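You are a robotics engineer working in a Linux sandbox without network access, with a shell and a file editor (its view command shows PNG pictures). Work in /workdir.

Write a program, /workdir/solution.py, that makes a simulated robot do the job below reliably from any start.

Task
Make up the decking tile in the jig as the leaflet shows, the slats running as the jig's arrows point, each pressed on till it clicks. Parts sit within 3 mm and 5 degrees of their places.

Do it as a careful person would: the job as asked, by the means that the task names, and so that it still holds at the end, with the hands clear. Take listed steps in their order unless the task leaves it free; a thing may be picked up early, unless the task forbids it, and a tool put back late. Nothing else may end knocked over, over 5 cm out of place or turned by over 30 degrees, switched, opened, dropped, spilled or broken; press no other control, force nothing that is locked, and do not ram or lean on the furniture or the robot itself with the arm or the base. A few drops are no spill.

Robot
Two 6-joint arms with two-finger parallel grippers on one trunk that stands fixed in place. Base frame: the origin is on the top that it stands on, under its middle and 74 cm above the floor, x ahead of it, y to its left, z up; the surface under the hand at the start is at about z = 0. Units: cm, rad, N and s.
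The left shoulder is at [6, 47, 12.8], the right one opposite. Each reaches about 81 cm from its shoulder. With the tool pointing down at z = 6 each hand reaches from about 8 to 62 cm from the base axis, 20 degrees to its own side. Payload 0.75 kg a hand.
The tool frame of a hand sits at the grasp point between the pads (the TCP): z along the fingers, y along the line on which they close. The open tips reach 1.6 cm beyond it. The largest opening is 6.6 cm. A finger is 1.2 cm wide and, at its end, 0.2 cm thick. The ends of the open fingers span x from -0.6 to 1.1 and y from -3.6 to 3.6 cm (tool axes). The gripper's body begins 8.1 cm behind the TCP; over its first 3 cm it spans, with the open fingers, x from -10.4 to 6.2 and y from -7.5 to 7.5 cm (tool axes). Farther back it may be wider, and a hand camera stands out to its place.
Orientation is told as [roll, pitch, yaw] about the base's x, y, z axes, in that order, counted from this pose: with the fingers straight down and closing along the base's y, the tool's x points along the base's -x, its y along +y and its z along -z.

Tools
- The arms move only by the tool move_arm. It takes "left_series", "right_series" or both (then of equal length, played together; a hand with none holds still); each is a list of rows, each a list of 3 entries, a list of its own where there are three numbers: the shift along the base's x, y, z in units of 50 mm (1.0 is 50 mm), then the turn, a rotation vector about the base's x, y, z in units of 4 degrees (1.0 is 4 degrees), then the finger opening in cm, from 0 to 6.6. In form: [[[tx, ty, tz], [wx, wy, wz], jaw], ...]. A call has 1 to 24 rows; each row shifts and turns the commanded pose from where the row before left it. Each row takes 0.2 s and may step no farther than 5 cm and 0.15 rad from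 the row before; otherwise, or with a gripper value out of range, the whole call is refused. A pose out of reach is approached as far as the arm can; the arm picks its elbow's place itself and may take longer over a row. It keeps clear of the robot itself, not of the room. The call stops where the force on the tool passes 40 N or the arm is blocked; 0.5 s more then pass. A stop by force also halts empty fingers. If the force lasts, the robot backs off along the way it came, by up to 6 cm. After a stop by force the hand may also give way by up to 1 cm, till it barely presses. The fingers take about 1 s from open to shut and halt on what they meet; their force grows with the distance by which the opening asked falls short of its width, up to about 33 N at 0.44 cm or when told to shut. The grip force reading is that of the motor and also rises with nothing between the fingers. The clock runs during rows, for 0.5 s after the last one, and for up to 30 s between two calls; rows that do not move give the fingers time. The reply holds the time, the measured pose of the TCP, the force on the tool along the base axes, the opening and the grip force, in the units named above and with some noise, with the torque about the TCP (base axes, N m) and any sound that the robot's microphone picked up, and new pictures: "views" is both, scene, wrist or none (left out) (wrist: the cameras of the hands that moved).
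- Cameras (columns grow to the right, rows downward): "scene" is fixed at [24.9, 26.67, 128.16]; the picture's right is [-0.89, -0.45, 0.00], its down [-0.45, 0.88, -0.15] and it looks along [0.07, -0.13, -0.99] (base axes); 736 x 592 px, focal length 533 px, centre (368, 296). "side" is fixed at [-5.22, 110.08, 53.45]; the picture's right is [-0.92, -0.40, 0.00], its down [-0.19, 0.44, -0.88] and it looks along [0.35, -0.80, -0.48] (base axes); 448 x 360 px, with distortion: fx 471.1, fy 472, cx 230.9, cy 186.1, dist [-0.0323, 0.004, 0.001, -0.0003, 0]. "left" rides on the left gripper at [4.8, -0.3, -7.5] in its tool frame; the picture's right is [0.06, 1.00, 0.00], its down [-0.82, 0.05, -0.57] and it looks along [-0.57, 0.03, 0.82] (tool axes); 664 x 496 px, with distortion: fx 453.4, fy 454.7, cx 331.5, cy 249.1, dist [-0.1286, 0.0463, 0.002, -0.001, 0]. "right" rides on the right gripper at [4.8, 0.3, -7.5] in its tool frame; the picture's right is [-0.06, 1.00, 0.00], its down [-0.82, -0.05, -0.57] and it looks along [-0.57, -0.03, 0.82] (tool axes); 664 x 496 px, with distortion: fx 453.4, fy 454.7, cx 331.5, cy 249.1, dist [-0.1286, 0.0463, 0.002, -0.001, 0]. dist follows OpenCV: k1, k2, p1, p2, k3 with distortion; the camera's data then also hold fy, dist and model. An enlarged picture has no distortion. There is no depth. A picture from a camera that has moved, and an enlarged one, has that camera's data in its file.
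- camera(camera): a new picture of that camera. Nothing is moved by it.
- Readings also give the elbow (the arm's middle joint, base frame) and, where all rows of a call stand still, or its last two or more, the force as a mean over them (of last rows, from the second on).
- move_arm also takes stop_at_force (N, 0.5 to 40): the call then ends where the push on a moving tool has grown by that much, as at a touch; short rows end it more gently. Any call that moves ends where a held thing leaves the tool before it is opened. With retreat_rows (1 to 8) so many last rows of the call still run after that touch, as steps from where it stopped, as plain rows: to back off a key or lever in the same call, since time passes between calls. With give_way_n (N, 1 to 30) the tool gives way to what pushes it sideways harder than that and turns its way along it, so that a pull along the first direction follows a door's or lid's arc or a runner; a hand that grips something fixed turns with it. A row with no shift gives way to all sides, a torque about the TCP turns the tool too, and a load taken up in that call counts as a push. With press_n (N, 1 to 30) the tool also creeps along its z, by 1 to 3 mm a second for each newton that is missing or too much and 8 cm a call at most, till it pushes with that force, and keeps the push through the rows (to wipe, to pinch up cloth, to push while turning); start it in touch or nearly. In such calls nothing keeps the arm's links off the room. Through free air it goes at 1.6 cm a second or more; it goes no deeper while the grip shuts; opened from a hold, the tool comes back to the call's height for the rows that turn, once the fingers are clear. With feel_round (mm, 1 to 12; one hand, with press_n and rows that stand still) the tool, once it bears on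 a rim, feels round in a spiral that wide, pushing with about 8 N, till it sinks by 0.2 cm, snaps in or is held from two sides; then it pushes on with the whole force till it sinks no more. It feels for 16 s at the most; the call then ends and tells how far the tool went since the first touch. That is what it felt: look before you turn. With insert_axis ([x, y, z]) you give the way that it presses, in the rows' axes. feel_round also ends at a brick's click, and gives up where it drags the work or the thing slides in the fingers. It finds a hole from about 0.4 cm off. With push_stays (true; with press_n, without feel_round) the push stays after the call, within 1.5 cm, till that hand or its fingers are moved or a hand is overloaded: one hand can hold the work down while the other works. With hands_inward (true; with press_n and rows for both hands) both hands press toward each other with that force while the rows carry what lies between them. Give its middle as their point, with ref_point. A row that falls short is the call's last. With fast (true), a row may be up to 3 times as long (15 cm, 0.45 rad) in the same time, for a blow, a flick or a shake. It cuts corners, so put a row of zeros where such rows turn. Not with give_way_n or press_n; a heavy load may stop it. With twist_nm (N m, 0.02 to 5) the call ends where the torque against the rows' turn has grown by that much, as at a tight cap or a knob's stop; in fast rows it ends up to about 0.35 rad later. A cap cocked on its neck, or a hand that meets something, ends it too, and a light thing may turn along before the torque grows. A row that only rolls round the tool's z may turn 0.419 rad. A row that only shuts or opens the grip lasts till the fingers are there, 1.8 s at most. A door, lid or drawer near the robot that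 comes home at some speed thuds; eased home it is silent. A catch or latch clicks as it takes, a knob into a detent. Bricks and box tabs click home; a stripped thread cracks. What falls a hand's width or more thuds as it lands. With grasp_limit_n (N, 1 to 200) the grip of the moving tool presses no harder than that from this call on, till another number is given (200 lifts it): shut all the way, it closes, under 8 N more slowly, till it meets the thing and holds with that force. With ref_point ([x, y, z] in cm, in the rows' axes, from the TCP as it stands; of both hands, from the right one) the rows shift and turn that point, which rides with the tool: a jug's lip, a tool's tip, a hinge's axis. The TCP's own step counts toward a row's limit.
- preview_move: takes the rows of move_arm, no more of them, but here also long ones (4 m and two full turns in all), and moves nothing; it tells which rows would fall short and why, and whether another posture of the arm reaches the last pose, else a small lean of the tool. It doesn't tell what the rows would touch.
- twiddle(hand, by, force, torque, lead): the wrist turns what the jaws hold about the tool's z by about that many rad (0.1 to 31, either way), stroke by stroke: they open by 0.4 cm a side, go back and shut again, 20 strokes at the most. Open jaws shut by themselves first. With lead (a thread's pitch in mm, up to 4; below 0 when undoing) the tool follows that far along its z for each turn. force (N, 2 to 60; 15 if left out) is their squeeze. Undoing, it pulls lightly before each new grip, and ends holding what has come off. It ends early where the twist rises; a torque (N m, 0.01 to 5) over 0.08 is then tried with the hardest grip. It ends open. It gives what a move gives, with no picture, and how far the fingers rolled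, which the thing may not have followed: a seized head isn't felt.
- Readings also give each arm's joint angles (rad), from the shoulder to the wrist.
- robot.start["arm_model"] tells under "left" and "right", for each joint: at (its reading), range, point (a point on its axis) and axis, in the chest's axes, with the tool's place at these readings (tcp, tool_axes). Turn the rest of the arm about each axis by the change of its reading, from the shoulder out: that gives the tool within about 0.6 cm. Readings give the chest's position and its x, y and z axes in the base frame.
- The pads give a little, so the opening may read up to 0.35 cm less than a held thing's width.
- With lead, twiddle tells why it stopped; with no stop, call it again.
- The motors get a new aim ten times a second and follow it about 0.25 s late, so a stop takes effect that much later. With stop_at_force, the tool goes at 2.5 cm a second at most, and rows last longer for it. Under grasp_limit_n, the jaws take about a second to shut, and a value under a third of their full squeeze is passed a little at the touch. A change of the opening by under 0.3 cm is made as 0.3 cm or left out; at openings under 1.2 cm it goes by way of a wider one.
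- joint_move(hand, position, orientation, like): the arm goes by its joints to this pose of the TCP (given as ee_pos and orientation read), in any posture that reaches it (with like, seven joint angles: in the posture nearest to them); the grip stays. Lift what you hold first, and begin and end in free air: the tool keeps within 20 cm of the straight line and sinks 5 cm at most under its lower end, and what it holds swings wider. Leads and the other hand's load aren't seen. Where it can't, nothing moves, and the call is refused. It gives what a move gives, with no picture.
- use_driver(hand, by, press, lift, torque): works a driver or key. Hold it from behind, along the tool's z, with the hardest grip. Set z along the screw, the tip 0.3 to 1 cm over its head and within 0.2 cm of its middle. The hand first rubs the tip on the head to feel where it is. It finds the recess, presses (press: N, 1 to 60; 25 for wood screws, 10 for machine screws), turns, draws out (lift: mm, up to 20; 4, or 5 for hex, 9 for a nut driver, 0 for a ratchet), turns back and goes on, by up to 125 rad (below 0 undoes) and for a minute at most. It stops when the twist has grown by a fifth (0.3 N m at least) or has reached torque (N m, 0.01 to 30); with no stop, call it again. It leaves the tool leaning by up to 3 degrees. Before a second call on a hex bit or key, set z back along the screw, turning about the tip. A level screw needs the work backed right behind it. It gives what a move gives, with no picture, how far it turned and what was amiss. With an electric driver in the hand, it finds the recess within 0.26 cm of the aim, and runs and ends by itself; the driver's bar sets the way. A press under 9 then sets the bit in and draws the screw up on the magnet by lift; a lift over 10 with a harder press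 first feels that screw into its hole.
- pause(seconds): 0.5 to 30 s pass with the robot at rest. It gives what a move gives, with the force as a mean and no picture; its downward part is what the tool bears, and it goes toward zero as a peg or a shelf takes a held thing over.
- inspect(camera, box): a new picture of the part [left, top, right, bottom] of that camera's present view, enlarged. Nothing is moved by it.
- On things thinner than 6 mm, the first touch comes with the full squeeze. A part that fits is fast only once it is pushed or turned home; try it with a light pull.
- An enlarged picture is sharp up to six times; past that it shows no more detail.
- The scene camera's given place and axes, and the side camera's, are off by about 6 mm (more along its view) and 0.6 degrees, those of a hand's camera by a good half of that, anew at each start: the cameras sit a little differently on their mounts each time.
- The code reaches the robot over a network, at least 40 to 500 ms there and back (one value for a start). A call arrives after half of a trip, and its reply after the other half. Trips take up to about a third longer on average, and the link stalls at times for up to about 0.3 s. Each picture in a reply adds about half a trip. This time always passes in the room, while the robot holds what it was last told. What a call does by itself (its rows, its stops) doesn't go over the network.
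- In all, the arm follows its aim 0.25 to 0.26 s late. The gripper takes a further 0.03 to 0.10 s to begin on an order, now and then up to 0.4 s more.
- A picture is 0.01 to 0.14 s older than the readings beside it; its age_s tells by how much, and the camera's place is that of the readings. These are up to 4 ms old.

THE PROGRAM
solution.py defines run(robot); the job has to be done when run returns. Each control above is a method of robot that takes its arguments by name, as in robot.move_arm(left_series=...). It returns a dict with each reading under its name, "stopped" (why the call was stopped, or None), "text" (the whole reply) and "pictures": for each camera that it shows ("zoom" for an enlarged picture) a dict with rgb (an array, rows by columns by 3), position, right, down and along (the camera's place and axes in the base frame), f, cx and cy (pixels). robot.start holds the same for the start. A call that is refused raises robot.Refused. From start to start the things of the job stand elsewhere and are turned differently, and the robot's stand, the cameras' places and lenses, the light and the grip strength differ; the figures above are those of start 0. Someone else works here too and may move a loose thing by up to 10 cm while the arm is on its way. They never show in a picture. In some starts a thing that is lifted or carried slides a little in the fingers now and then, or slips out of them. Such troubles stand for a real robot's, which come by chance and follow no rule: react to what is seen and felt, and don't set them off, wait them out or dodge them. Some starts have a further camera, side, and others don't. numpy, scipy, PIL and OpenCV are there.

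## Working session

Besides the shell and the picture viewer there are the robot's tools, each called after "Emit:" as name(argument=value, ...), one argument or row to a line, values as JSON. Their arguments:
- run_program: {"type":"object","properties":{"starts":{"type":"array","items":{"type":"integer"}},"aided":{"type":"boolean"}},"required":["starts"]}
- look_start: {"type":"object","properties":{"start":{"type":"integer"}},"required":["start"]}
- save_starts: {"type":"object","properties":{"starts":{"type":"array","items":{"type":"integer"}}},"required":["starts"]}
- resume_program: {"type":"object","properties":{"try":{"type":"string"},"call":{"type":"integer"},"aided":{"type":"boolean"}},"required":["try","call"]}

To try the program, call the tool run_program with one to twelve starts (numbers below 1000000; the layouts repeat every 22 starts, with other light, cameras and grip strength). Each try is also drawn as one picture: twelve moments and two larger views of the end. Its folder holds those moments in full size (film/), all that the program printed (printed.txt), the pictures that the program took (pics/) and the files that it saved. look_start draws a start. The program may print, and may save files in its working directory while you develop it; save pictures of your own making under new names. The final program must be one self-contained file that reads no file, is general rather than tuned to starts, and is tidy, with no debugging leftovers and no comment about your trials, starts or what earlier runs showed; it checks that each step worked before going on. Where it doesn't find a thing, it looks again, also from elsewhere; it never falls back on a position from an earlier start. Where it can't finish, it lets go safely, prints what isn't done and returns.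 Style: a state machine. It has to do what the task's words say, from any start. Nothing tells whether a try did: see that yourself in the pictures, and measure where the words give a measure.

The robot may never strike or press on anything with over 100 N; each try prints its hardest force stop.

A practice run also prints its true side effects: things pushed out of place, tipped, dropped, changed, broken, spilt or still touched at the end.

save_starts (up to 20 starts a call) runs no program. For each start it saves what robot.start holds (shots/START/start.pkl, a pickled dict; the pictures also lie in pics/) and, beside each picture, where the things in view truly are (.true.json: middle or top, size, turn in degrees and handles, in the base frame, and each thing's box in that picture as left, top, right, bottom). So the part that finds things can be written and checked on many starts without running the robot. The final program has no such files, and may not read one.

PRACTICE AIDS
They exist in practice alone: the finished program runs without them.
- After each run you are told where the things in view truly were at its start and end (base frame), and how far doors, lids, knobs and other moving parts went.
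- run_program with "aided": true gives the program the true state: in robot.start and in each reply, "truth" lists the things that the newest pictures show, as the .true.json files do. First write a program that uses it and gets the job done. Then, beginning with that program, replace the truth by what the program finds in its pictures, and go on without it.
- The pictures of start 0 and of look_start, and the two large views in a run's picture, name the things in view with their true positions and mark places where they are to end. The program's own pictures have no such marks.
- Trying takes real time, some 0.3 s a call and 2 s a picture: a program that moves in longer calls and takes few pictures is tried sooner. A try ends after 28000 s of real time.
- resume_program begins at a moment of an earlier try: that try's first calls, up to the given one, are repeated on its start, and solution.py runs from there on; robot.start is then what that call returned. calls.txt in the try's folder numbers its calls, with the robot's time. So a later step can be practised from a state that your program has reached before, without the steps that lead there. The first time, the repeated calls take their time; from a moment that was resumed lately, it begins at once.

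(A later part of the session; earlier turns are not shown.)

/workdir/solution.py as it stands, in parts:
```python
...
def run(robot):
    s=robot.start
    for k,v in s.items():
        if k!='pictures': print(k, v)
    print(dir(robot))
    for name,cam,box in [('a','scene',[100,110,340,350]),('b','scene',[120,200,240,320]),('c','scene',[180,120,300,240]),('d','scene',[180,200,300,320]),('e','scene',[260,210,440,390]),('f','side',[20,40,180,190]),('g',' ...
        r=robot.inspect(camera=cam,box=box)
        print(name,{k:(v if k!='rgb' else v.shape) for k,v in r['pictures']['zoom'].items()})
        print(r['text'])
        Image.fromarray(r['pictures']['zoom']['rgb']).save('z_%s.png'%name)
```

```bash
cd /workdir; mkdir -p tmp; cat > tmp/mont.py <<'E'
import pickle,numpy as np,cv2
for g in range(0,20,4):
    ims=[]
    for i in range(g,g+4):
        s=pickle.load(open(f'shots/{i}/start.pkl','rb'))
        im=s['pictures']['scene']['rgb'].copy()
        cv2.putText(im,str(i),(10,30),0,1,(255,255,0),2)
        ims.append(im)
        p=s['pictures']['scene']
        print(i,im.shape,p['position'],p['f'],p.get('dist'),list(s['pictures']),s['left_ee_pos'],s['right_ee_pos'],s['chest position'], s['arm_model']['left']['point'][0], s['arm_model']['right']['point'][0])
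    H=max(i.shape[0] for i in ims);W=max(i.shape[1] for i in ims)
    ims=[np.pad(i,((0,H-i.shape[0]),(0,W-i.shape[1]),(0,0))) for i in ims]
    m=np.vstack([np.hstack(ims[:2]),np.hstack(ims[2:])])
    cv2.imwrite(f'tmp/m{g}.png',m[...,::-1])
E
python3 tmp/mont.py
```

```text
0 (592, 736, 3) [ 24.9   26.67 128.16] 533.4 None ['scene', 'right', 'left', 'side'] [32.33, 26.53, 27.37] [27.52, -8.59, 27.62] [0.02, 0.01, 12.79] [6.0, 47.0, -4.8] [6.0, -47.0, -4.8]
1 (592, 736, 3) [ 54.62  15.59 127.06] 627.7 None ['scene', 'right', 'left', 'side'] [32.44, 13.82, 21.57] [33.05, -12.32, 21.6] [-0.0, -0.01, 12.8] [6.0, 47.0, -4.8] [6.0, -47.0, -4.8]
2 (592, 736, 3) [ 34.74   6.47 124.13] 501.2 None ['scene', 'right', 'left', 'side'] [33.68, 10.28, 21.58] [27.34, -22.49, 30.96] [0.01, 0.0, 12.8] [6.0, 47.0, -4.8] [6.0, -47.0, -4.8]
3 (592, 736, 3) [ 43.27  30.7  122.41] 507.1 None ['scene', 'right', 'left', 'side'] [33.21, 11.77, 21.58] [32.77, -12.96, 21.58] [0.0, -0.0, 12.78] [6.0, 47.0, -4.8] [6.0, -47.0, -4.8]
4 (592, 736, 3) [ 64.45  -8.71 156.32] 703.0 None ['scene', 'right', 'left', 'side'] [31.25, 16.53, 27.62] [32.69, -13.17, 23.56] [-0.02, 0.01, 12.81] [6.0, 47.0, -4.8] [6.0, -47.0, -4.8]
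5 (592, 736, 3) [ 35.92 -22.17 151.47] 726.0 None ['scene', 'right', 'left', 'side'] [30.58, 17.7, 26.83] [32.5, -13.74, 21.62] [-0.01, -0.01, 12.8] [6.0, 47.0, -4.8] [6.0, -47.0, -4.8]
6 (592, 736, 3) [ 37.3   -7.67 123.03] 548.4 None ['scene', 'right', 'left', 'side'] [33.27, 11.65, 21.57] [33.67, -10.45, 21.53] [0.0, -0.02, 12.8] [6.0, 47.0, -4.8] [6.0, -47.0, -4.8]
7 (592, 736, 3) [  7.3   37.77 111.61] 590.5 None ['scene', 'right', 'left', 'side'] [32.7, 13.06, 21.57] [32.72, -13.09, 21.6] [-0.0, 0.01, 12.81] [6.0, 47.0, -4.8] [6.0, -47.0, -4.8]
8 (592, 736, 3) [ 10.67   4.32 117.68] 660.3 None ['scene', 'right', 'left', 'side'] [37.38, 18.42, 21.56] [33.23, -11.73, 21.5] [-0.01, -0.0, 12.8] [6.0, 47.0, -4.8] [6.0, -47.0, -4.8]
9 (592, 736, 3) [ 52.59 -20.77 131.65] 603.9 None ['scene', 'right', 'left', 'side'] [31.42, 16.02, 24.12] [33.32, -70.82, 20.72] [0.01, 0.01, 12.79] [6.0, 47.0, -4.8] [6.0, -47.0, -4.8]
10 (592, 736, 3) [ 51.37  10.42 118.12] 681.6 None ['scene', 'right', 'left', 'side'] [35.89, 21.22, 21.64] [33.37, -11.35, 21.55] [-0.01, 0.01, 12.79] [6.0, 47.0, -4.8] [6.0, -47.0, -4.8]
11 (592, 736, 3) [ -2.01  -1.07 113.28] 671.9 None ['scene', 'right', 'left', 'side'] [32.27, 14.31, 25.31] [32.92, -12.76, 24.36] [0.0, 0.01, 12.8] [6.0, 47.0, -4.8] [6.0, -47.0, -4.8]
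12 (592, 736, 3) [-17.5   -3.69 148.69] 786.9 None ['scene', 'right', 'left', 'side'] [33.14, 11.91, 21.56] [32.55, -13.59, 26.71] [0.01, -0.01, 12.81] [6.0, 47.0, -4.8] [6.0, -47.0, -4.8]
13 (592, 736, 3) [-11.21 -16.91 146.89] 813.3 None ['scene', 'right', 'left', 'side'] [32.87, 12.68, 21.52] [27.37, -9.2, 26.5] [0.01, 0.01, 12.79] [6.0, 47.0, -4.8] [6.0, -47.0, -4.8]
14 (592, 736, 3) [-10.11  17.87 149.38] 804.4 None ['scene', 'right', 'left', 'side'] [35.01, 3.99, 21.44] [31.05, -28.06, 29.39] [-0.0, 0.0, 12.79] [6.0, 47.0, -4.8] [6.0, -47.0, -4.8]
15 (592, 736, 3) [ -7.12  27.   114.69] 653.2 None ['scene', 'right', 'left', 'side'] [33.24, 11.8, 26.08] [32.71, -13.15, 21.57] [-0.0, 0.02, 12.8] [6.0, 47.0, -4.8] [6.0, -47.0, -4.8]
16 (592, 736, 3) [ 41.3   -4.85 124.74] 606.3 None ['scene', 'right', 'left', 'side'] [34.07, 8.95, 21.51] [35.65, -21.6, 21.61] [-0.02, 0.0, 12.8] [6.0, 47.0, -4.8] [6.0, -47.0, -4.8]
17 (592, 736, 3) [-14.39  14.32 146.46] 813.3 None ['scene', 'right', 'left', 'side'] [34.63, 6.53, 21.46] [37.06, -19.02, 21.6] [0.01, 0.0, 12.8] [6.0, 47.0, -4.8] [6.0, -47.0, -4.8]
18 (592, 736, 3) [ 11.78   0.56 118.94] 647.5 None ['scene', 'right', 'left', 'side'] [28.3, 5.43, 27.07] [39.65, -36.73, 25.11] [0.01, 0.01, 12.79] [6.0, 47.0, -4.8] [6.0, -47.0, -4.8]
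19 (592, 736, 3) [ -6.55  18.33 119.  ] 679.6 None ['scene', 'right', 'left', 'side'] [31.11, 16.77, 25.76] [31.87, -15.17, 21.57] [-0.0, -0.0, 12.81] [6.0, 47.0, -4.8] [6.0, -47.0, -4.8]
```

View /workdir/tmp/m0.png

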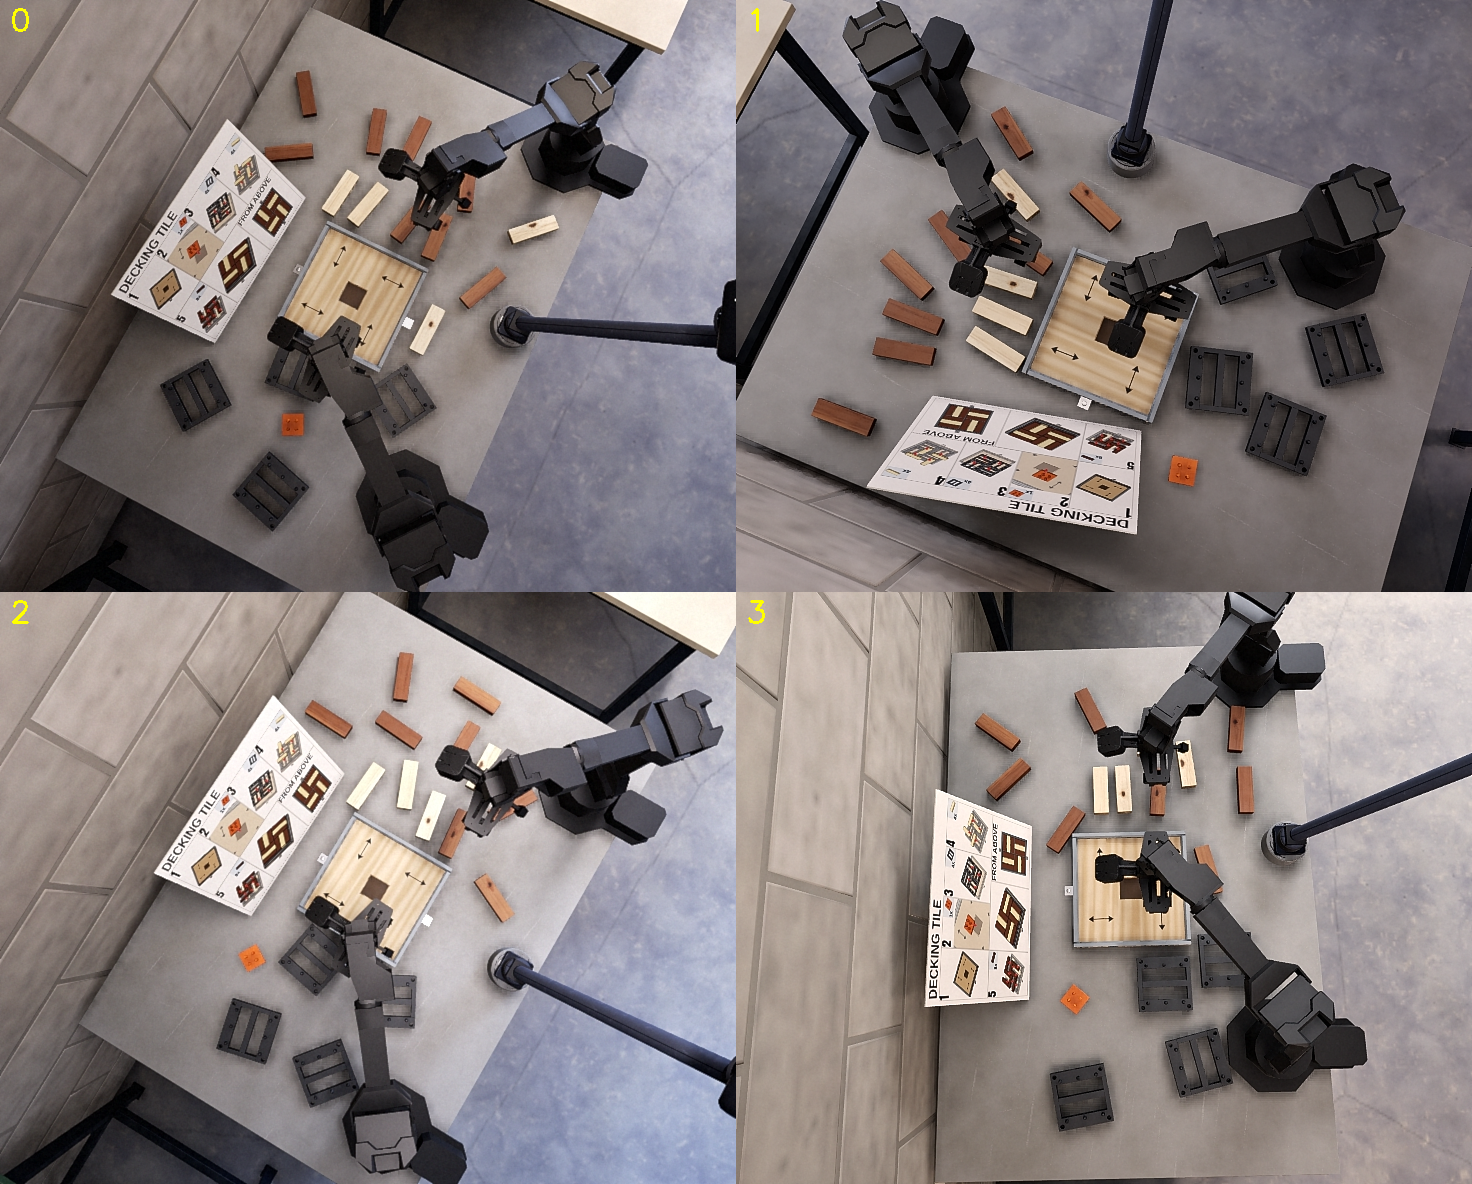

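View /workdir/tmp/m4.png

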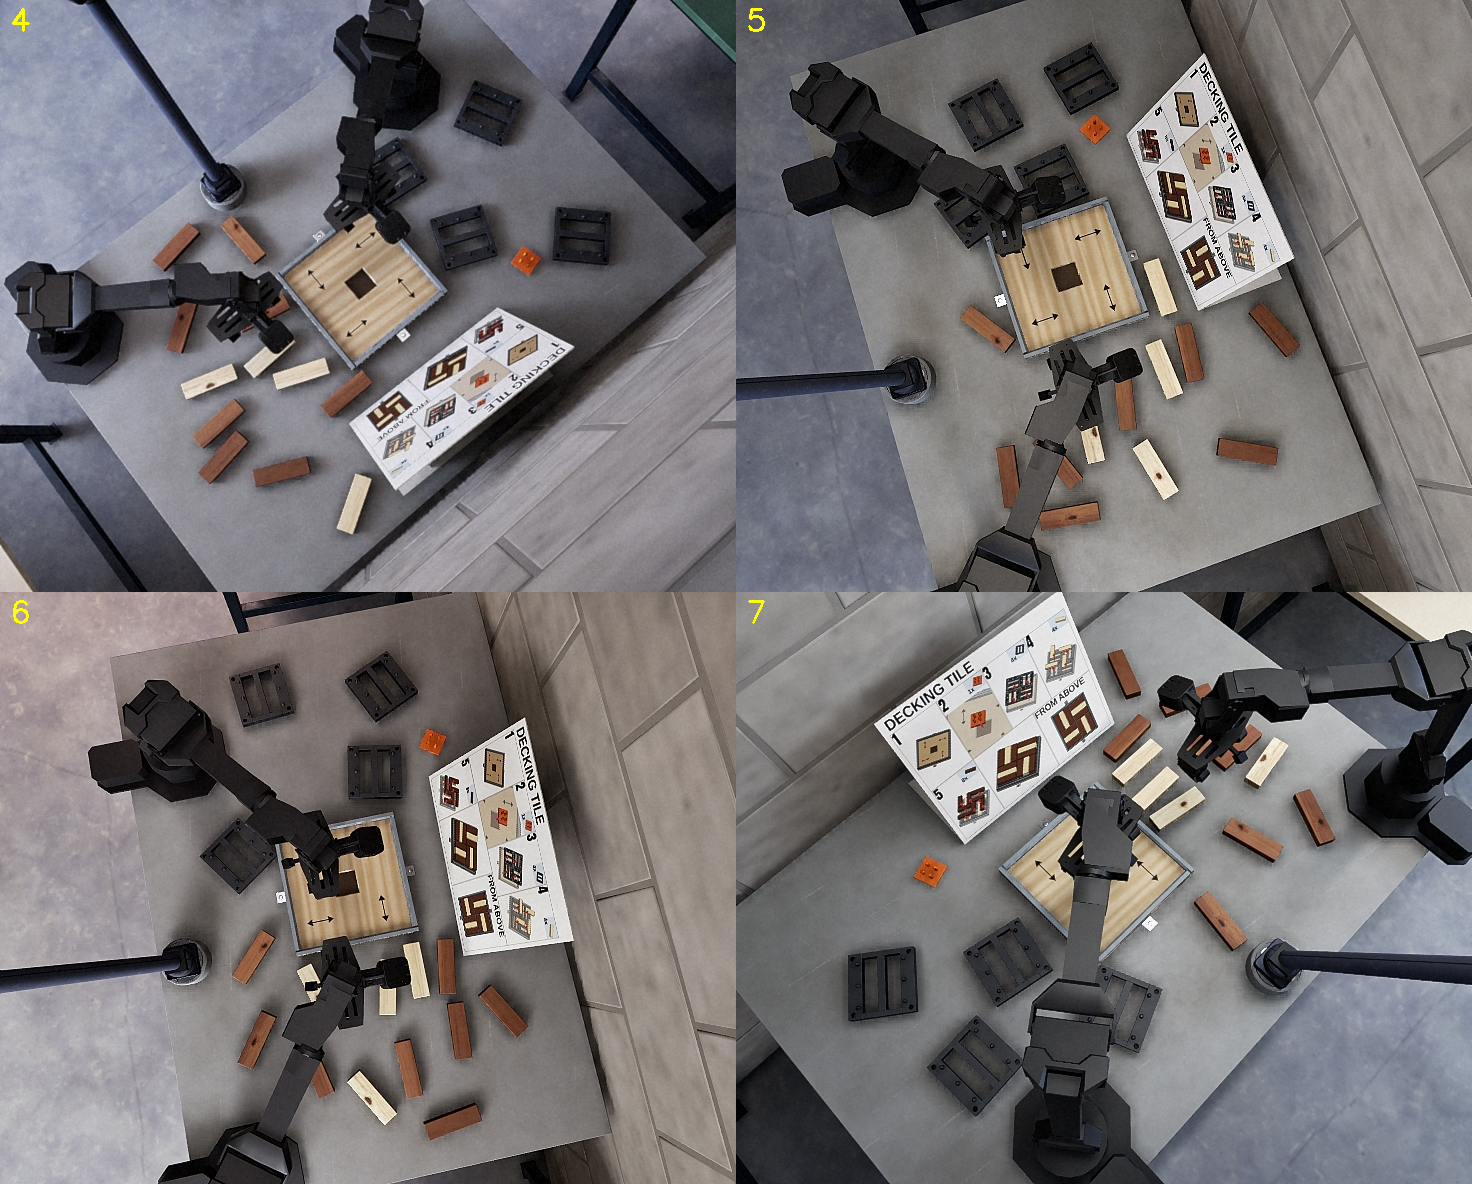

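View /workdir/tmp/m8.png

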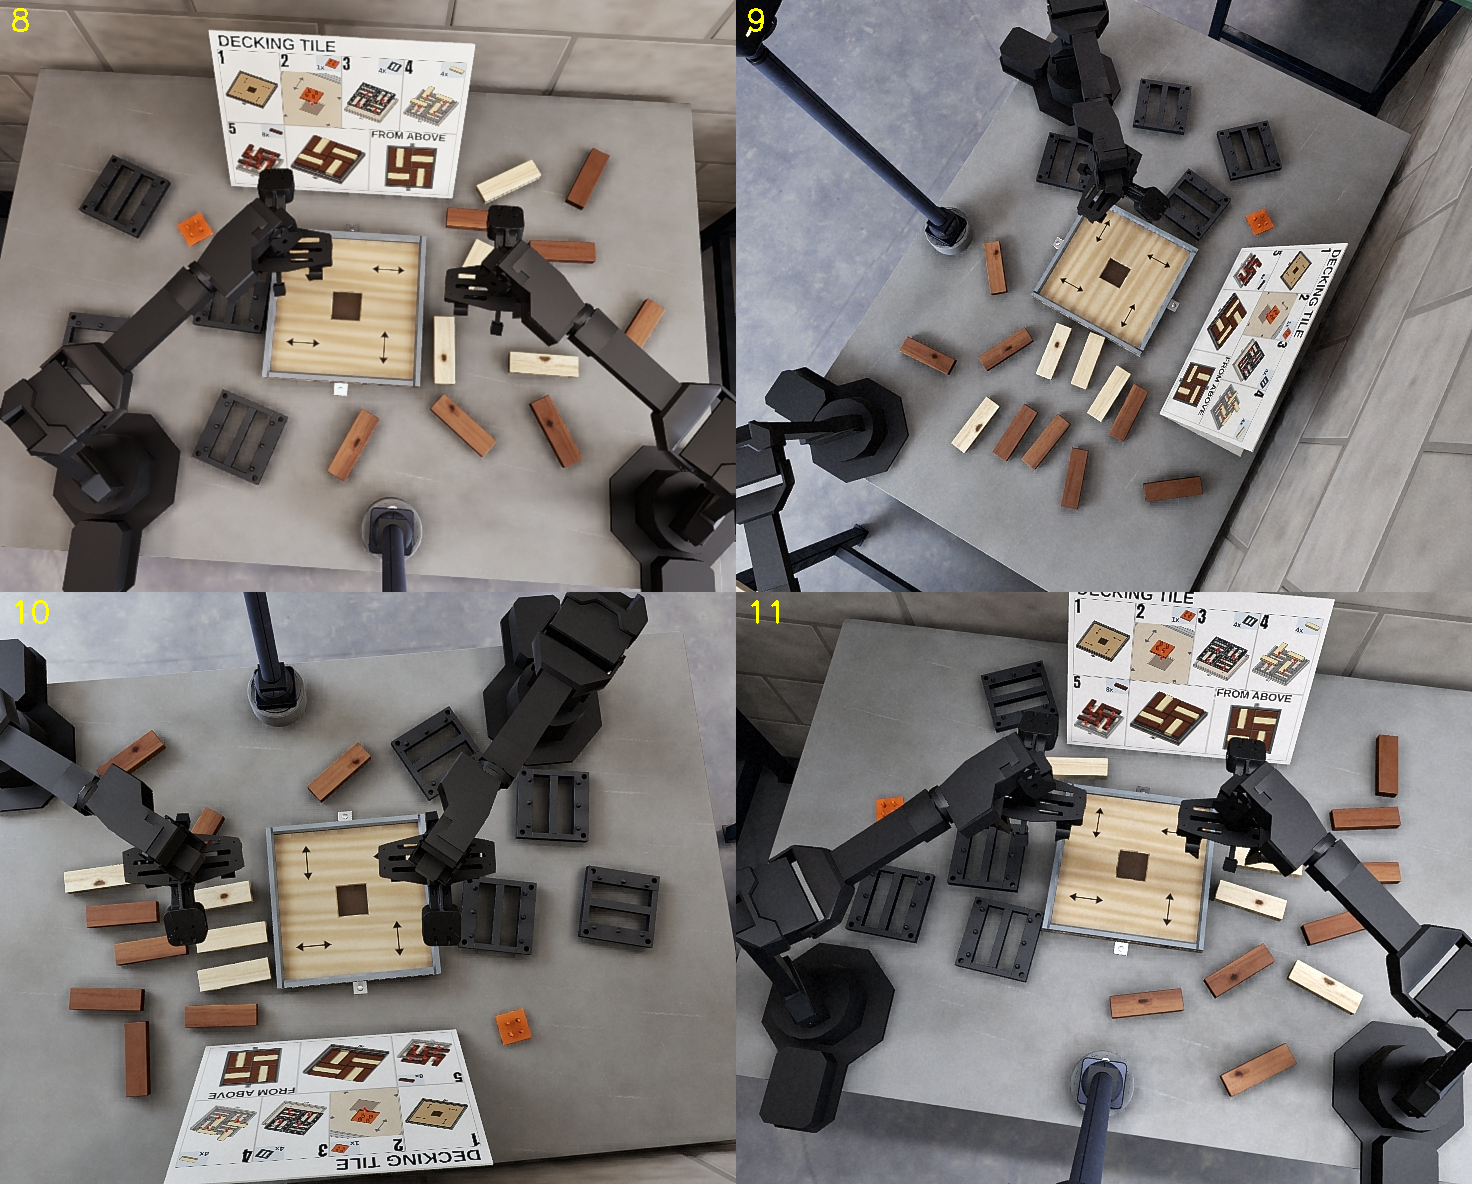

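View /workdir/tmp/m12.png

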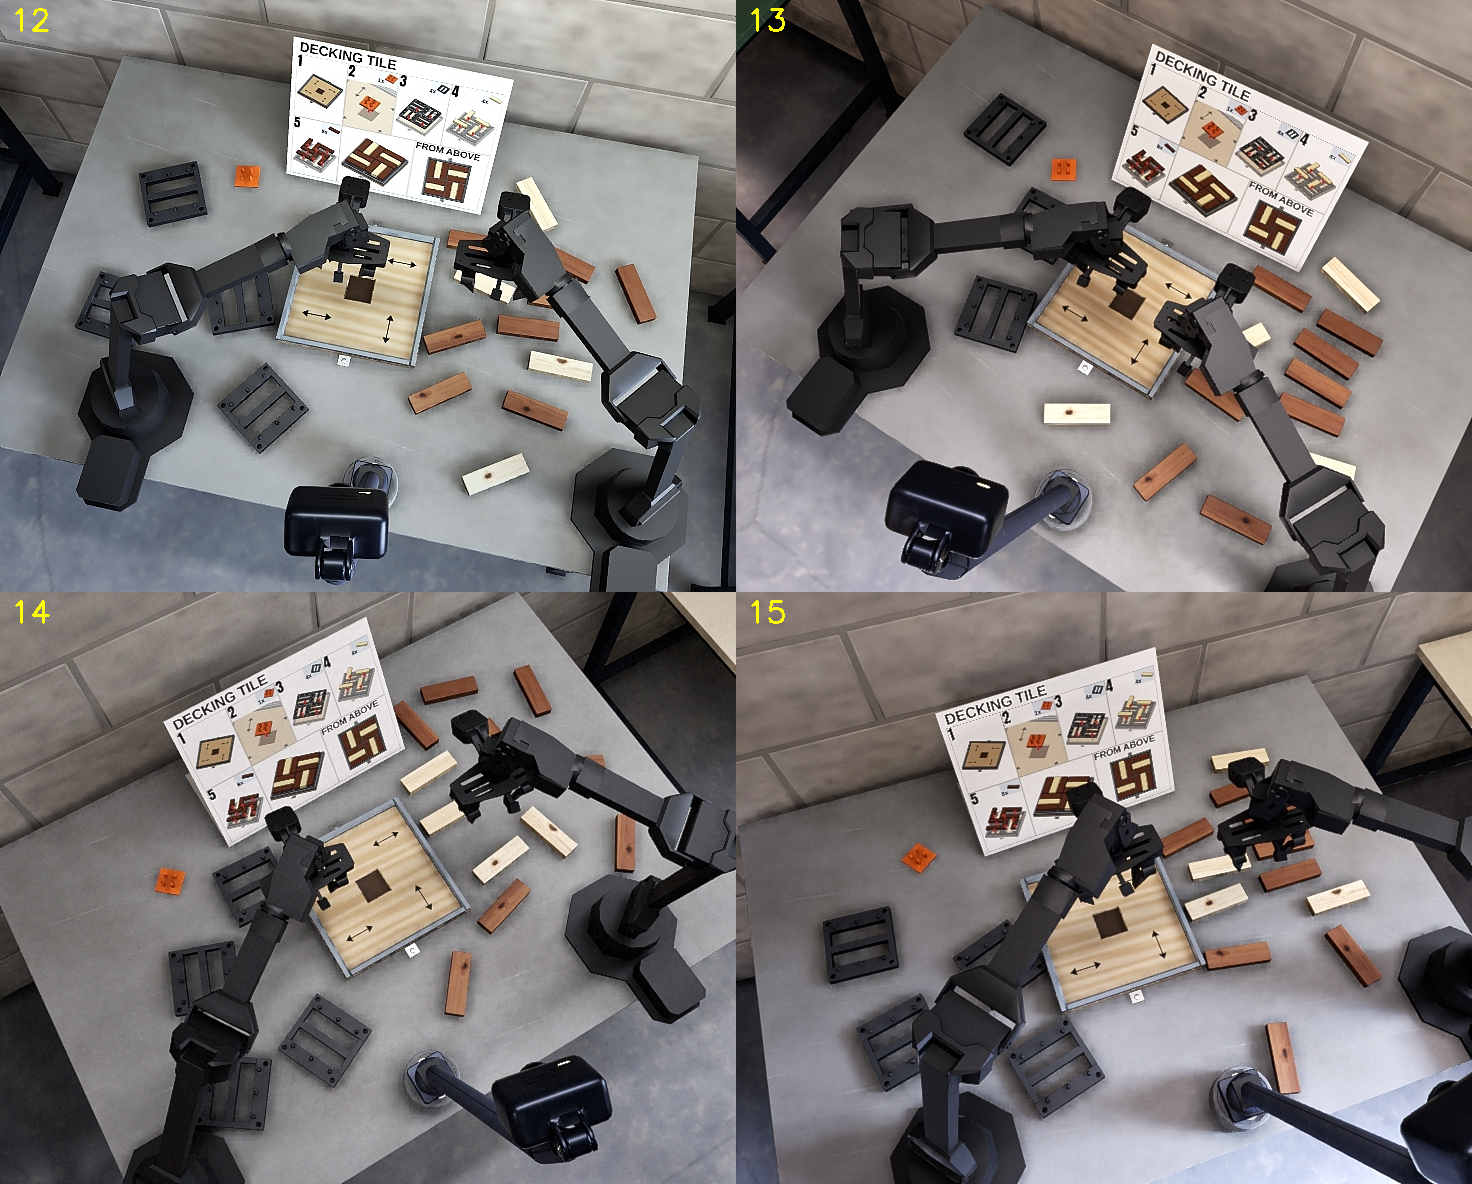

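View /workdir/tmp/m16.png

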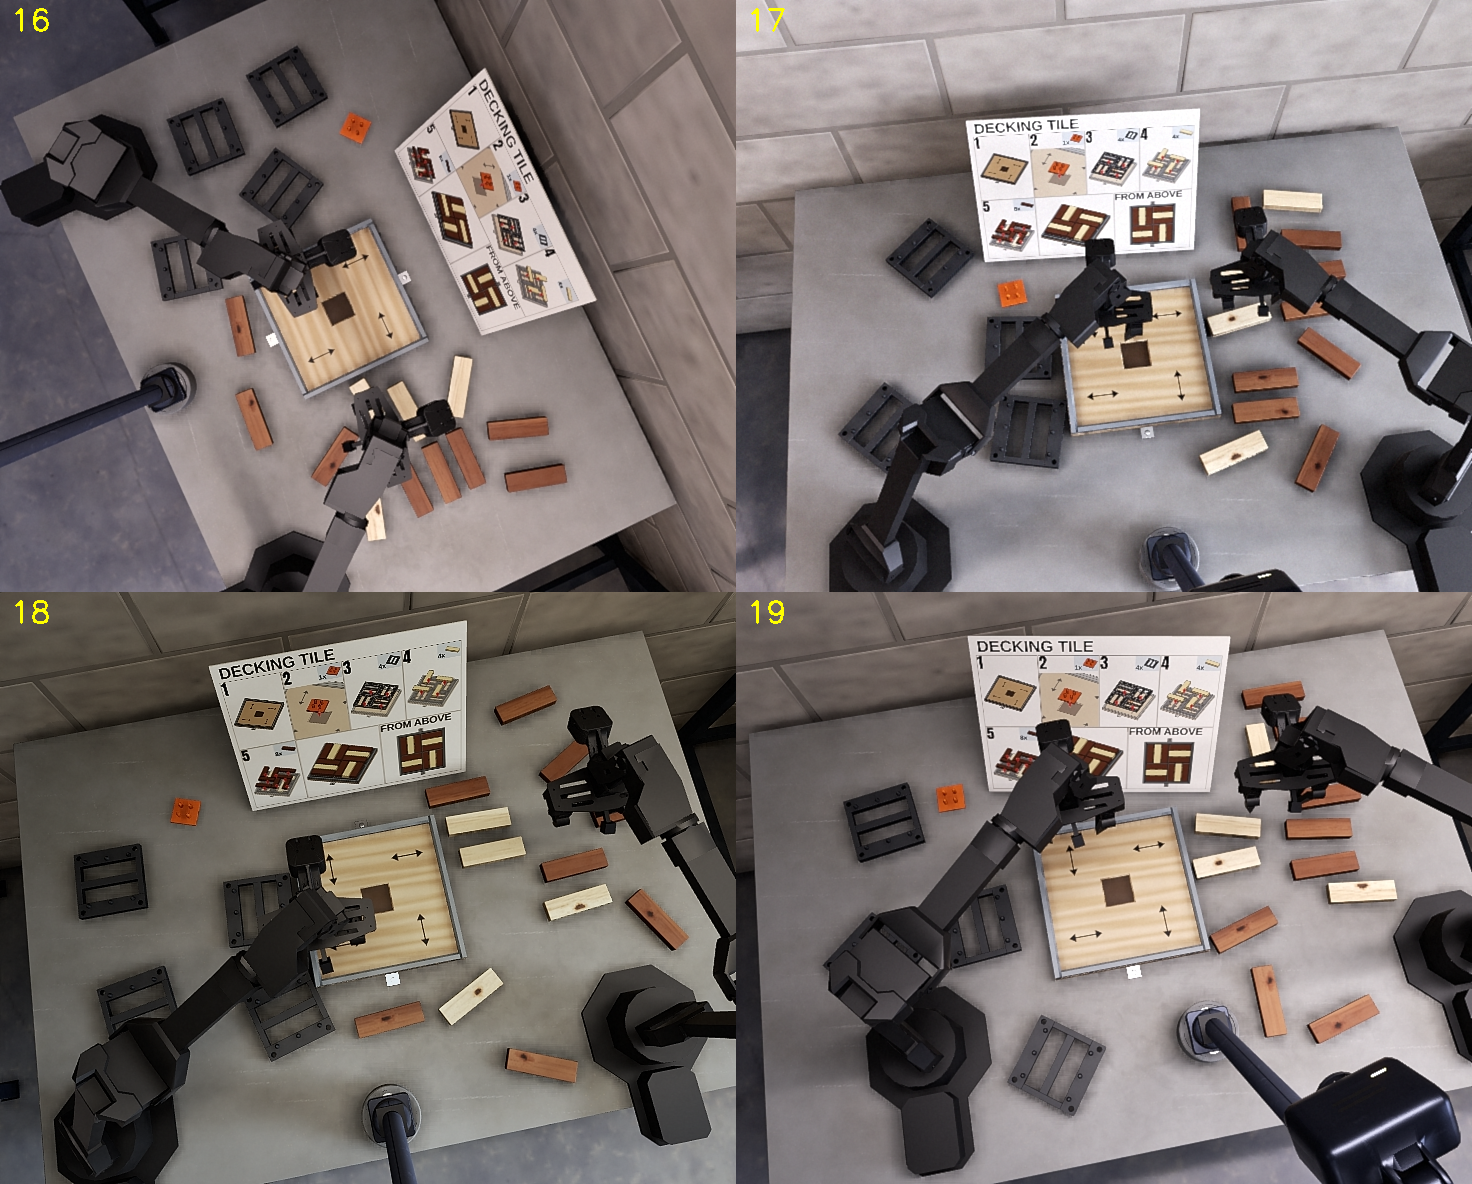

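```bash
cd /workdir; cat > tmp/stats.py <<'E'
import pickle,numpy as np,cv2,json,glob
L=np.array([6,47]);R=np.array([6,-47])
ims=[]
for i in range(20):
    th={}
    for k in (i,i+22):
      for f in glob.glob(f'shots/{k}/pics/*.true.json'):
        for t in json.load(open(f))['things']:
            th[(t['name'],round(t['centre'][0]/2),round(t['centre'][1]/2))]=t
    out=[]
    for t in th.values():
        c=np.array(t['centre'][:2])
        dl,dr=np.linalg.norm(c-L),np.linalg.norm(c-R)
        if 'slat' in t['name']:
            d=min(dl,dr); S=L if dl<dr else R
            ang=np.degrees(np.arctan2(*(c-S)[::-1]))
            rel=abs((t['yaw']-ang+90)%180-90)
            if d>56 or d<24: out.append(f"{t['name'][0]}{'L' if dl<dr else 'R'}({c[0]:.0f},{c[1]:.0f}) d{d:.0f} a{rel:.0f}")
        else:
            if dl>50 or dl<24: out.append(f"{t['name'][:4]}({c[0]:.0f},{c[1]:.0f}) d{dl:.0f}")
    print(i,len(th),'; '.join(out))
    s=pickle.load(open(f'shots/{i}/start.pkl','rb'));p=s['pictures']['scene']
    sc=2.6
    X,Y=np.meshgrid(np.arange(90,-10,-1/sc),np.arange(80,-70,-1/sc),indexing='ij')
    P=np.stack([X,Y,np.ones_like(X)*1.2],-1)-p['position']
    z=P@p['along'];u=p['cx']+p['f']*(P@p['right'])/z;v=p['cy']+p['f']*(P@p['down'])/z
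    im=cv2.remap(p['rgb'],u.astype('f4'),v.astype('f4'),cv2.INTER_LINEAR)
    for S in (L,R):
        cv2.circle(im,(int((80-S[1])*sc),int((90-S[0])*sc)),int(60*sc),(0,255,0),1)
    cv2.putText(im,str(i),(5,20),0,.7,(255,255,0),2)
    ims.append(im)
m=np.vstack([np.hstack(ims[k:k+4]) for k in range(0,20,4)])
cv2.imwrite('tmp/top.png',m[...,::-1])
E
python3 tmp/stats.py
```

```text
0 16 tile(16,27) d22; tile(60,48) d54; pR(5,-24) d23 a48; dR(68,-16) d70 a5; pR(52,-12) d58 a46; dR(72,-32) d67 a67
1 16 corn(58,33) d53; tile(24,55) d19; tile(15,30) d20; dR(72,-33) d67 a79; pR(49,-10) d56 a39; dR(5,-26) d21 a41
2 16 corn(55,30) d52; tile(25,44) d19; dR(69,-31) d65 a18; dR(19,-35) d18 a17
3 16 tile(23,50) d18; tile(15,27) d22; dR(67,-19) d67 a19; dR(9,-30) d17 a4; dR(70,-31) d66 a52
4 16 corn(57,42) d51; tile(25,60) d22; tile(21,32) d21; tile(61,56) d56; dR(54,-8) d62 a51; pR(73,-21) d72 a80
5 16 tile(23,31) d24; dR(13,-25) d23 a9; dR(56,-14) d60 a50; dR(22,-37) d19 a41; pL(56,1) d67 a47
6 16 corn(64,39) d59; tile(27,58) d24; dR(66,-25) d64 a80; dR(56,-13) d60 a45
7 16 corn(61,34) d57; tile(26,51) d21; tile(15,26) d23; dR(55,-16) d57 a62; dR(14,-30) d19 a90; dR(67,-28) d64 a43
8 16 tile(27,54) d22; tile(13,27) d22; tile(56,53) d51; dR(56,-14) d60 a54; pR(64,-19) d64 a86; dR(18,-28) d23 a30; dR(65,-34) d61 a37
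9 16 corn(61,37) d55; tile(27,52) d22; tile(15,28) d21; dR(55,-16) d58 a59; dR(11,-26) d21 a73; dR(70,-25) d68 a18
10 16 corn(61,35) d57; tile(24,46) d18; tile(13,28) d20; dR(55,-14) d59 a52; dR(9,-27) d20 a41; dR(61,-28) d58 a20
11 16 tile(25,41) d20; tile(69,26) d66; dR(6,-25) d22 a32; pR(21,-35) d19 a28; pL(55,13) d60 a48; dR(64,-44) d58 a2
12 16 corn(58,39) d53; tile(24,57) d20; dR(52,-11) d58 a52; pR(64,-22) d63 a12
13 17 corn(56,36) d51; tile(24,59) d22; tile(22,30) d24; tile(57,52) d52; dR(56,-14) d60 a54; pR(63,-25) d61 a51; dR(13,-27) d21 a25
14 16 corn(59,24) d58; tile(16,32) d19; tile(49,10) d57; pR(30,-46) d24 a12; dR(64,-36) d59 a3; dR(20,-58) d18 a2; dR(21,-30) d23 a57; dR(68,-47) d62 a74
15 16 corn(64,41) d58; tile(28,51) d22; tile(15,28) d22; dR(50,-11) d57 a62; dR(17,-31) d20 a45; pR(64,-29) d61 a65
16 16 corn(56,32) d53; tile(28,44) d22; pR(27,-39) d22 a53
17 16 corn(54,22) d54; tile(29,47) d23; tile(63,38) d58; dR(63,-26) d61 a24; dR(14,-30) d19 a78; pR(67,-37) d62 a69
18 16 corn(62,28) d59; tile(26,40) d21; dR(3,-27) d20 a31; dR(24,-55) d19 a53; dR(71,-42) d65 a83
19 16 tile(23,55) d19; tile(-0,26) d22; tile(26,36) d23; pR(19,-33) d19 a36; dR(62,-28) d59 a71
```

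View /workdir/tmp/top.png

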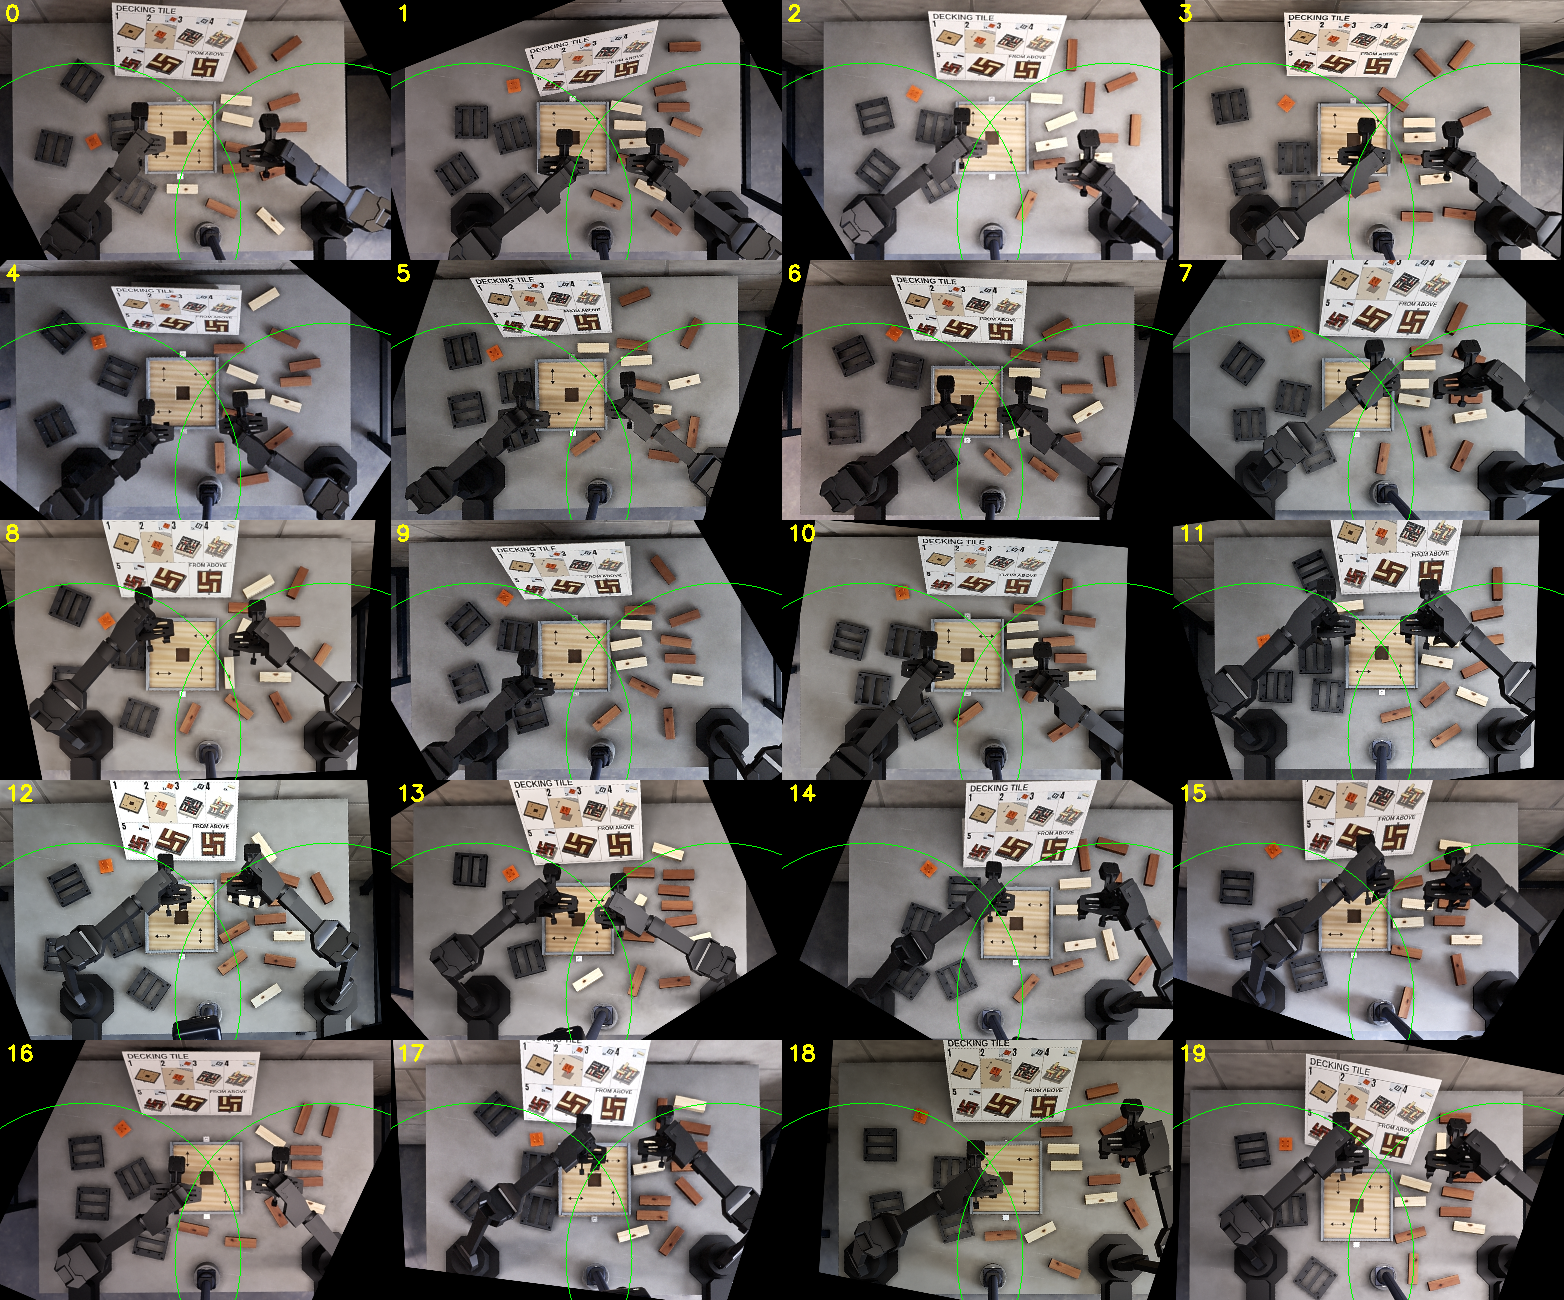

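```bash
cd /workdir; cat > solution.py <<'E'
import numpy as np, os, sys, time
from scipy.spatial.transform import Rotation as Rot
def run(robot):
    print(os.getcwd(), os.path.exists('/workdir/tmp/stats.py'), os.cpu_count(), sys.version)
    def mv(rows,h='left',**k):
        t=time.time()
        r=robot.move_arm(**{h+'_series':rows},**k)
        print('%.1f'%r['time_s'],r[h+'_ee_pos'],r[h+'_orientation'],r[h+'_wrist_force'],r[h+'_joint angles'],r['stopped'],'rt %.2f'%(time.time()-t))
        return r
    def row(d=(0,0,0),w=(0,0,0),j=6.6): return [[x/5 for x in d],[x/4 for x in w],j]
    r=mv([row()]); print(r['text']); print(list(r))
    for i in range(2): mv([row()])
    print('move to 38,10,10'); mv([row((0.6,-1.65,-1.7))]*10)
    for i in range(2): mv([row()])
    print('small x'); 
    for i in range(6): mv([row((.1,0,0))])
    print('small -x'); 
    for i in range(8): mv([row((-.1,0,0))])
    print('small y'); 
    for i in range(6): mv([row((0,.1,0))])
    print('small -y'); 
    for i in range(8): mv([row((0,-.1,0))])
    print('small z'); 
    for i in range(8): mv([row((0,0,.2))])
    print('small -z'); 
    for i in range(8): mv([row((0,0,-.2))])
    print('yaw'); 
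    for i in range(4): mv([row(w=(0,0,1))])
    for i in range(4): mv([row(w=(0,0,-1))])
    r=mv([row(j=3.6)],views='wrist'); print(r['text'])
    r=mv([row(j=0)],views='wrist'); print(r['text'])
    print(robot.preview_move(left_series=[row((30,-20,0))]))
E
```

```text
(no output)
```

Emit:
run_program(
  starts=[0],
)

```text
start 0: the program ran to its end; ended at 70 s after 61 calls; force stops 0; side effects: none; picture: runs/004_start0/film.png
truly, at the start (base frame, cm): corner joiner middle [36.5, 43.6, 0.9], turned -63.0 degrees; tile mat middle [34.1, 58.9, 1.1], turned 76.0 degrees; tile mat middle [16.4, 27.3, 1.1], turned -120.0 degrees; tile mat middle [41.3, 31.1, 1.1], turned 5.0 degrees; tile mat middle [60.2, 47.6, 1.1], turned 56.0 degrees; dark slat middle [25.5, -12.3, 0.9], turned -87.0 degrees; pale slat middle [5.0, -24.4, 0.9], turned -135.0 degrees; dark slat middle [41.1, -32.9, 0.9], turned 91.0 degrees; dark slat middle [68.3, -15.6, 0.9], turned 32.0 degrees; pale slat middle [51.8, -11.8, 0.9], turned -96.0 degrees; dark slat middle [24.0, -26.9, 0.9], turned -71.0 degrees; dark slat middle [33.1, -13.1, 0.9], turned 78.0 degrees; pale slat middle [44.4, -12.2, 0.9], turned -103.0 degrees; dark slat middle [10.1, -5.7, 0.9], turned 66.0 degrees; dark slat middle [71.7, -31.8, 0.9], turned -54.0 degrees; pale slat middle [17.8, 9.5, 0.9], turned 88.0 degrees
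truly, at the end (base frame, cm): corner joiner middle [36.5, 43.6, 0.9], turned -63.0 degrees; tile mat middle [34.1, 58.9, 1.1], turned 76.0 degrees; tile mat middle [16.4, 27.3, 1.1], turned -120.0 degrees; tile mat middle [41.3, 31.1, 1.1], turned 5.0 degrees; tile mat middle [60.2, 47.6, 1.1], turned 56.0 degrees; dark slat middle [25.5, -12.3, 0.9], turned -87.0 degrees; pale slat middle [5.0, -24.4, 0.9], turned -135.0 degrees; dark slat middle [41.1, -32.9, 0.9], turned 91.0 degrees; dark slat middle [68.3, -15.6, 0.9], turned 32.0 degrees; pale slat middle [51.8, -11.8, 0.9], turned -96.0 degrees; dark slat middle [24.0, -26.9, 0.9], turned -71.0 degrees; dark slat middle [33.1, -13.1, 0.9], turned 78.0 degrees; pale slat middle [44.4, -12.2, 0.9], turned -103.0 degrees; dark slat middle [10.1, -5.7, 0.9], turned 66.0 degrees; dark slat middle [71.7, -31.8, 0.9], turned -54.0 degrees; pale slat middle [17.8, 9.5, 0.9], turned 88.0 degrees
10.12] [0.016, 0.009, 0.019] [0.2, -1.2, 1.8] [0.859, 0.511, 0.0, 1.26, -0.003, 1.389, 0.878] None rt 0.48
66.5 [38.0, 10.0, 10.11] [0.014, 0.012, -0.002] [-2.8, 3.8, -1.0] [0.857, 0.511, 0.0, 1.26, 0.0, 1.389, 0.855] None rt 0.46
68.0 [38.04, 10.04, 10.11] [0.016, 0.01, -0.002] [-1.3, 1.0, 0.9] [0.857, 0.511, 0.0, 1.26, -0.002, 1.389, 0.855] None rt 1.47
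time_s: 68.0
left_ee_pos: [38.04, 10.04, 10.11]
left_orientation: [0.016, 0.01, -0.002]
left_wrist_force: [-1.3, 1.0, 0.9]
left_mean force: [-1.25, 1.23, 0.17]
left_ft_torque: [-0.07, 0.02, 0.02]
left_grip_width: 3.6
left_finger_force: 0.0
left_joint angles: [0.857, 0.511, 0.0, 1.26, -0.002, 1.389, 0.855]
left_elbow: [19.01, 32.0, 36.1]
right_ee_pos: [27.49, -8.56, 27.63]
right_orientation: [-0.016, 0.005, 0.007]
right_wrist_force: [-0.7, 0.4, 0.6]
right_mean force: [0.06, 0.02, -0.2]
right_ft_torque: [0.02, 0.0, 0.02]
right_grip_width: 6.61
right_finger_force: 0.0
right_joint angles: [1.063, 0.339, 0.0, 0.946, -0.003, 1.874, 1.052]
right_elbow: [13.6, -33.41, 39.09]
left joints allow a turn about the tool's z of: [3.84, -2.094]
chest position: [0.02, 0.01, 12.79]
chest axes: [[1.0, 0.0, 0.0], [0.0, 1.0, 0.0], [0.0, 0.0, 1.0]]
69.7 [38.0, 10.02, 10.1] [0.014, 0.012, -0.002] [-1.0, 2.3, -0.4] [0.857, 0.511, 0.0, 1.26, 0.0, 1.389, 0.855] None rt 1.35
time_s: 69.7
left_ee_pos: [38.0, 10.02, 10.1]
left_orientation: [0.014, 0.012, -0.002]
left_wrist_force: [-1.0, 2.3, -0.4]
left_mean force: [-1.15, 1.32, -0.1]
left_ft_torque: [-0.07, -0.18, -0.01]
left_grip_width: 0.0
left_finger_force: 25.6
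left_joint angles: [0.857, 0.511, 0.0, 1.26, 0.0, 1.389, 0.855]
left_elbow: [19.01, 32.0, 36.1]
right_ee_pos: [27.49, -8.56, 27.63]
right_orientation: [-0.016, 0.005, 0.007]
right_wrist_force: [0.2, 0.2, -0.6]
right_mean force: [-0.22, -0.08, -0.15]
right_ft_torque: [0.01, 0.0, 0.0]
right_grip_width: 6.61
right_finger_force: 0.1
right_joint angles: [1.063, 0.339, 0.0, 0.946, -0.003, 1.874, 1.054]
right_elbow: [13.6, -33.41, 39.09]
left joints allow a turn about the tool's z of: [3.84, -2.094]
chest position: [0.02, 0.01, 12.79]
chest axes: [[1.0, 0.0, 0.0], [0.0, 1.0, 0.0], [0.0, 0.0, 1.0]]
{'stopped': None, 'text': 'left hand would fall short: row 1 (row 1: the arm is stretched; short by 27.2 cm and 0.0 rad; no clear posture reaches the last pose from here)', 'left hand would fall short': 'row 1 (row 1: the arm is stretched; short by 27.2 cm and 0.0 rad; no clear posture reaches the last pose from here)', 'pictures': {}}
```

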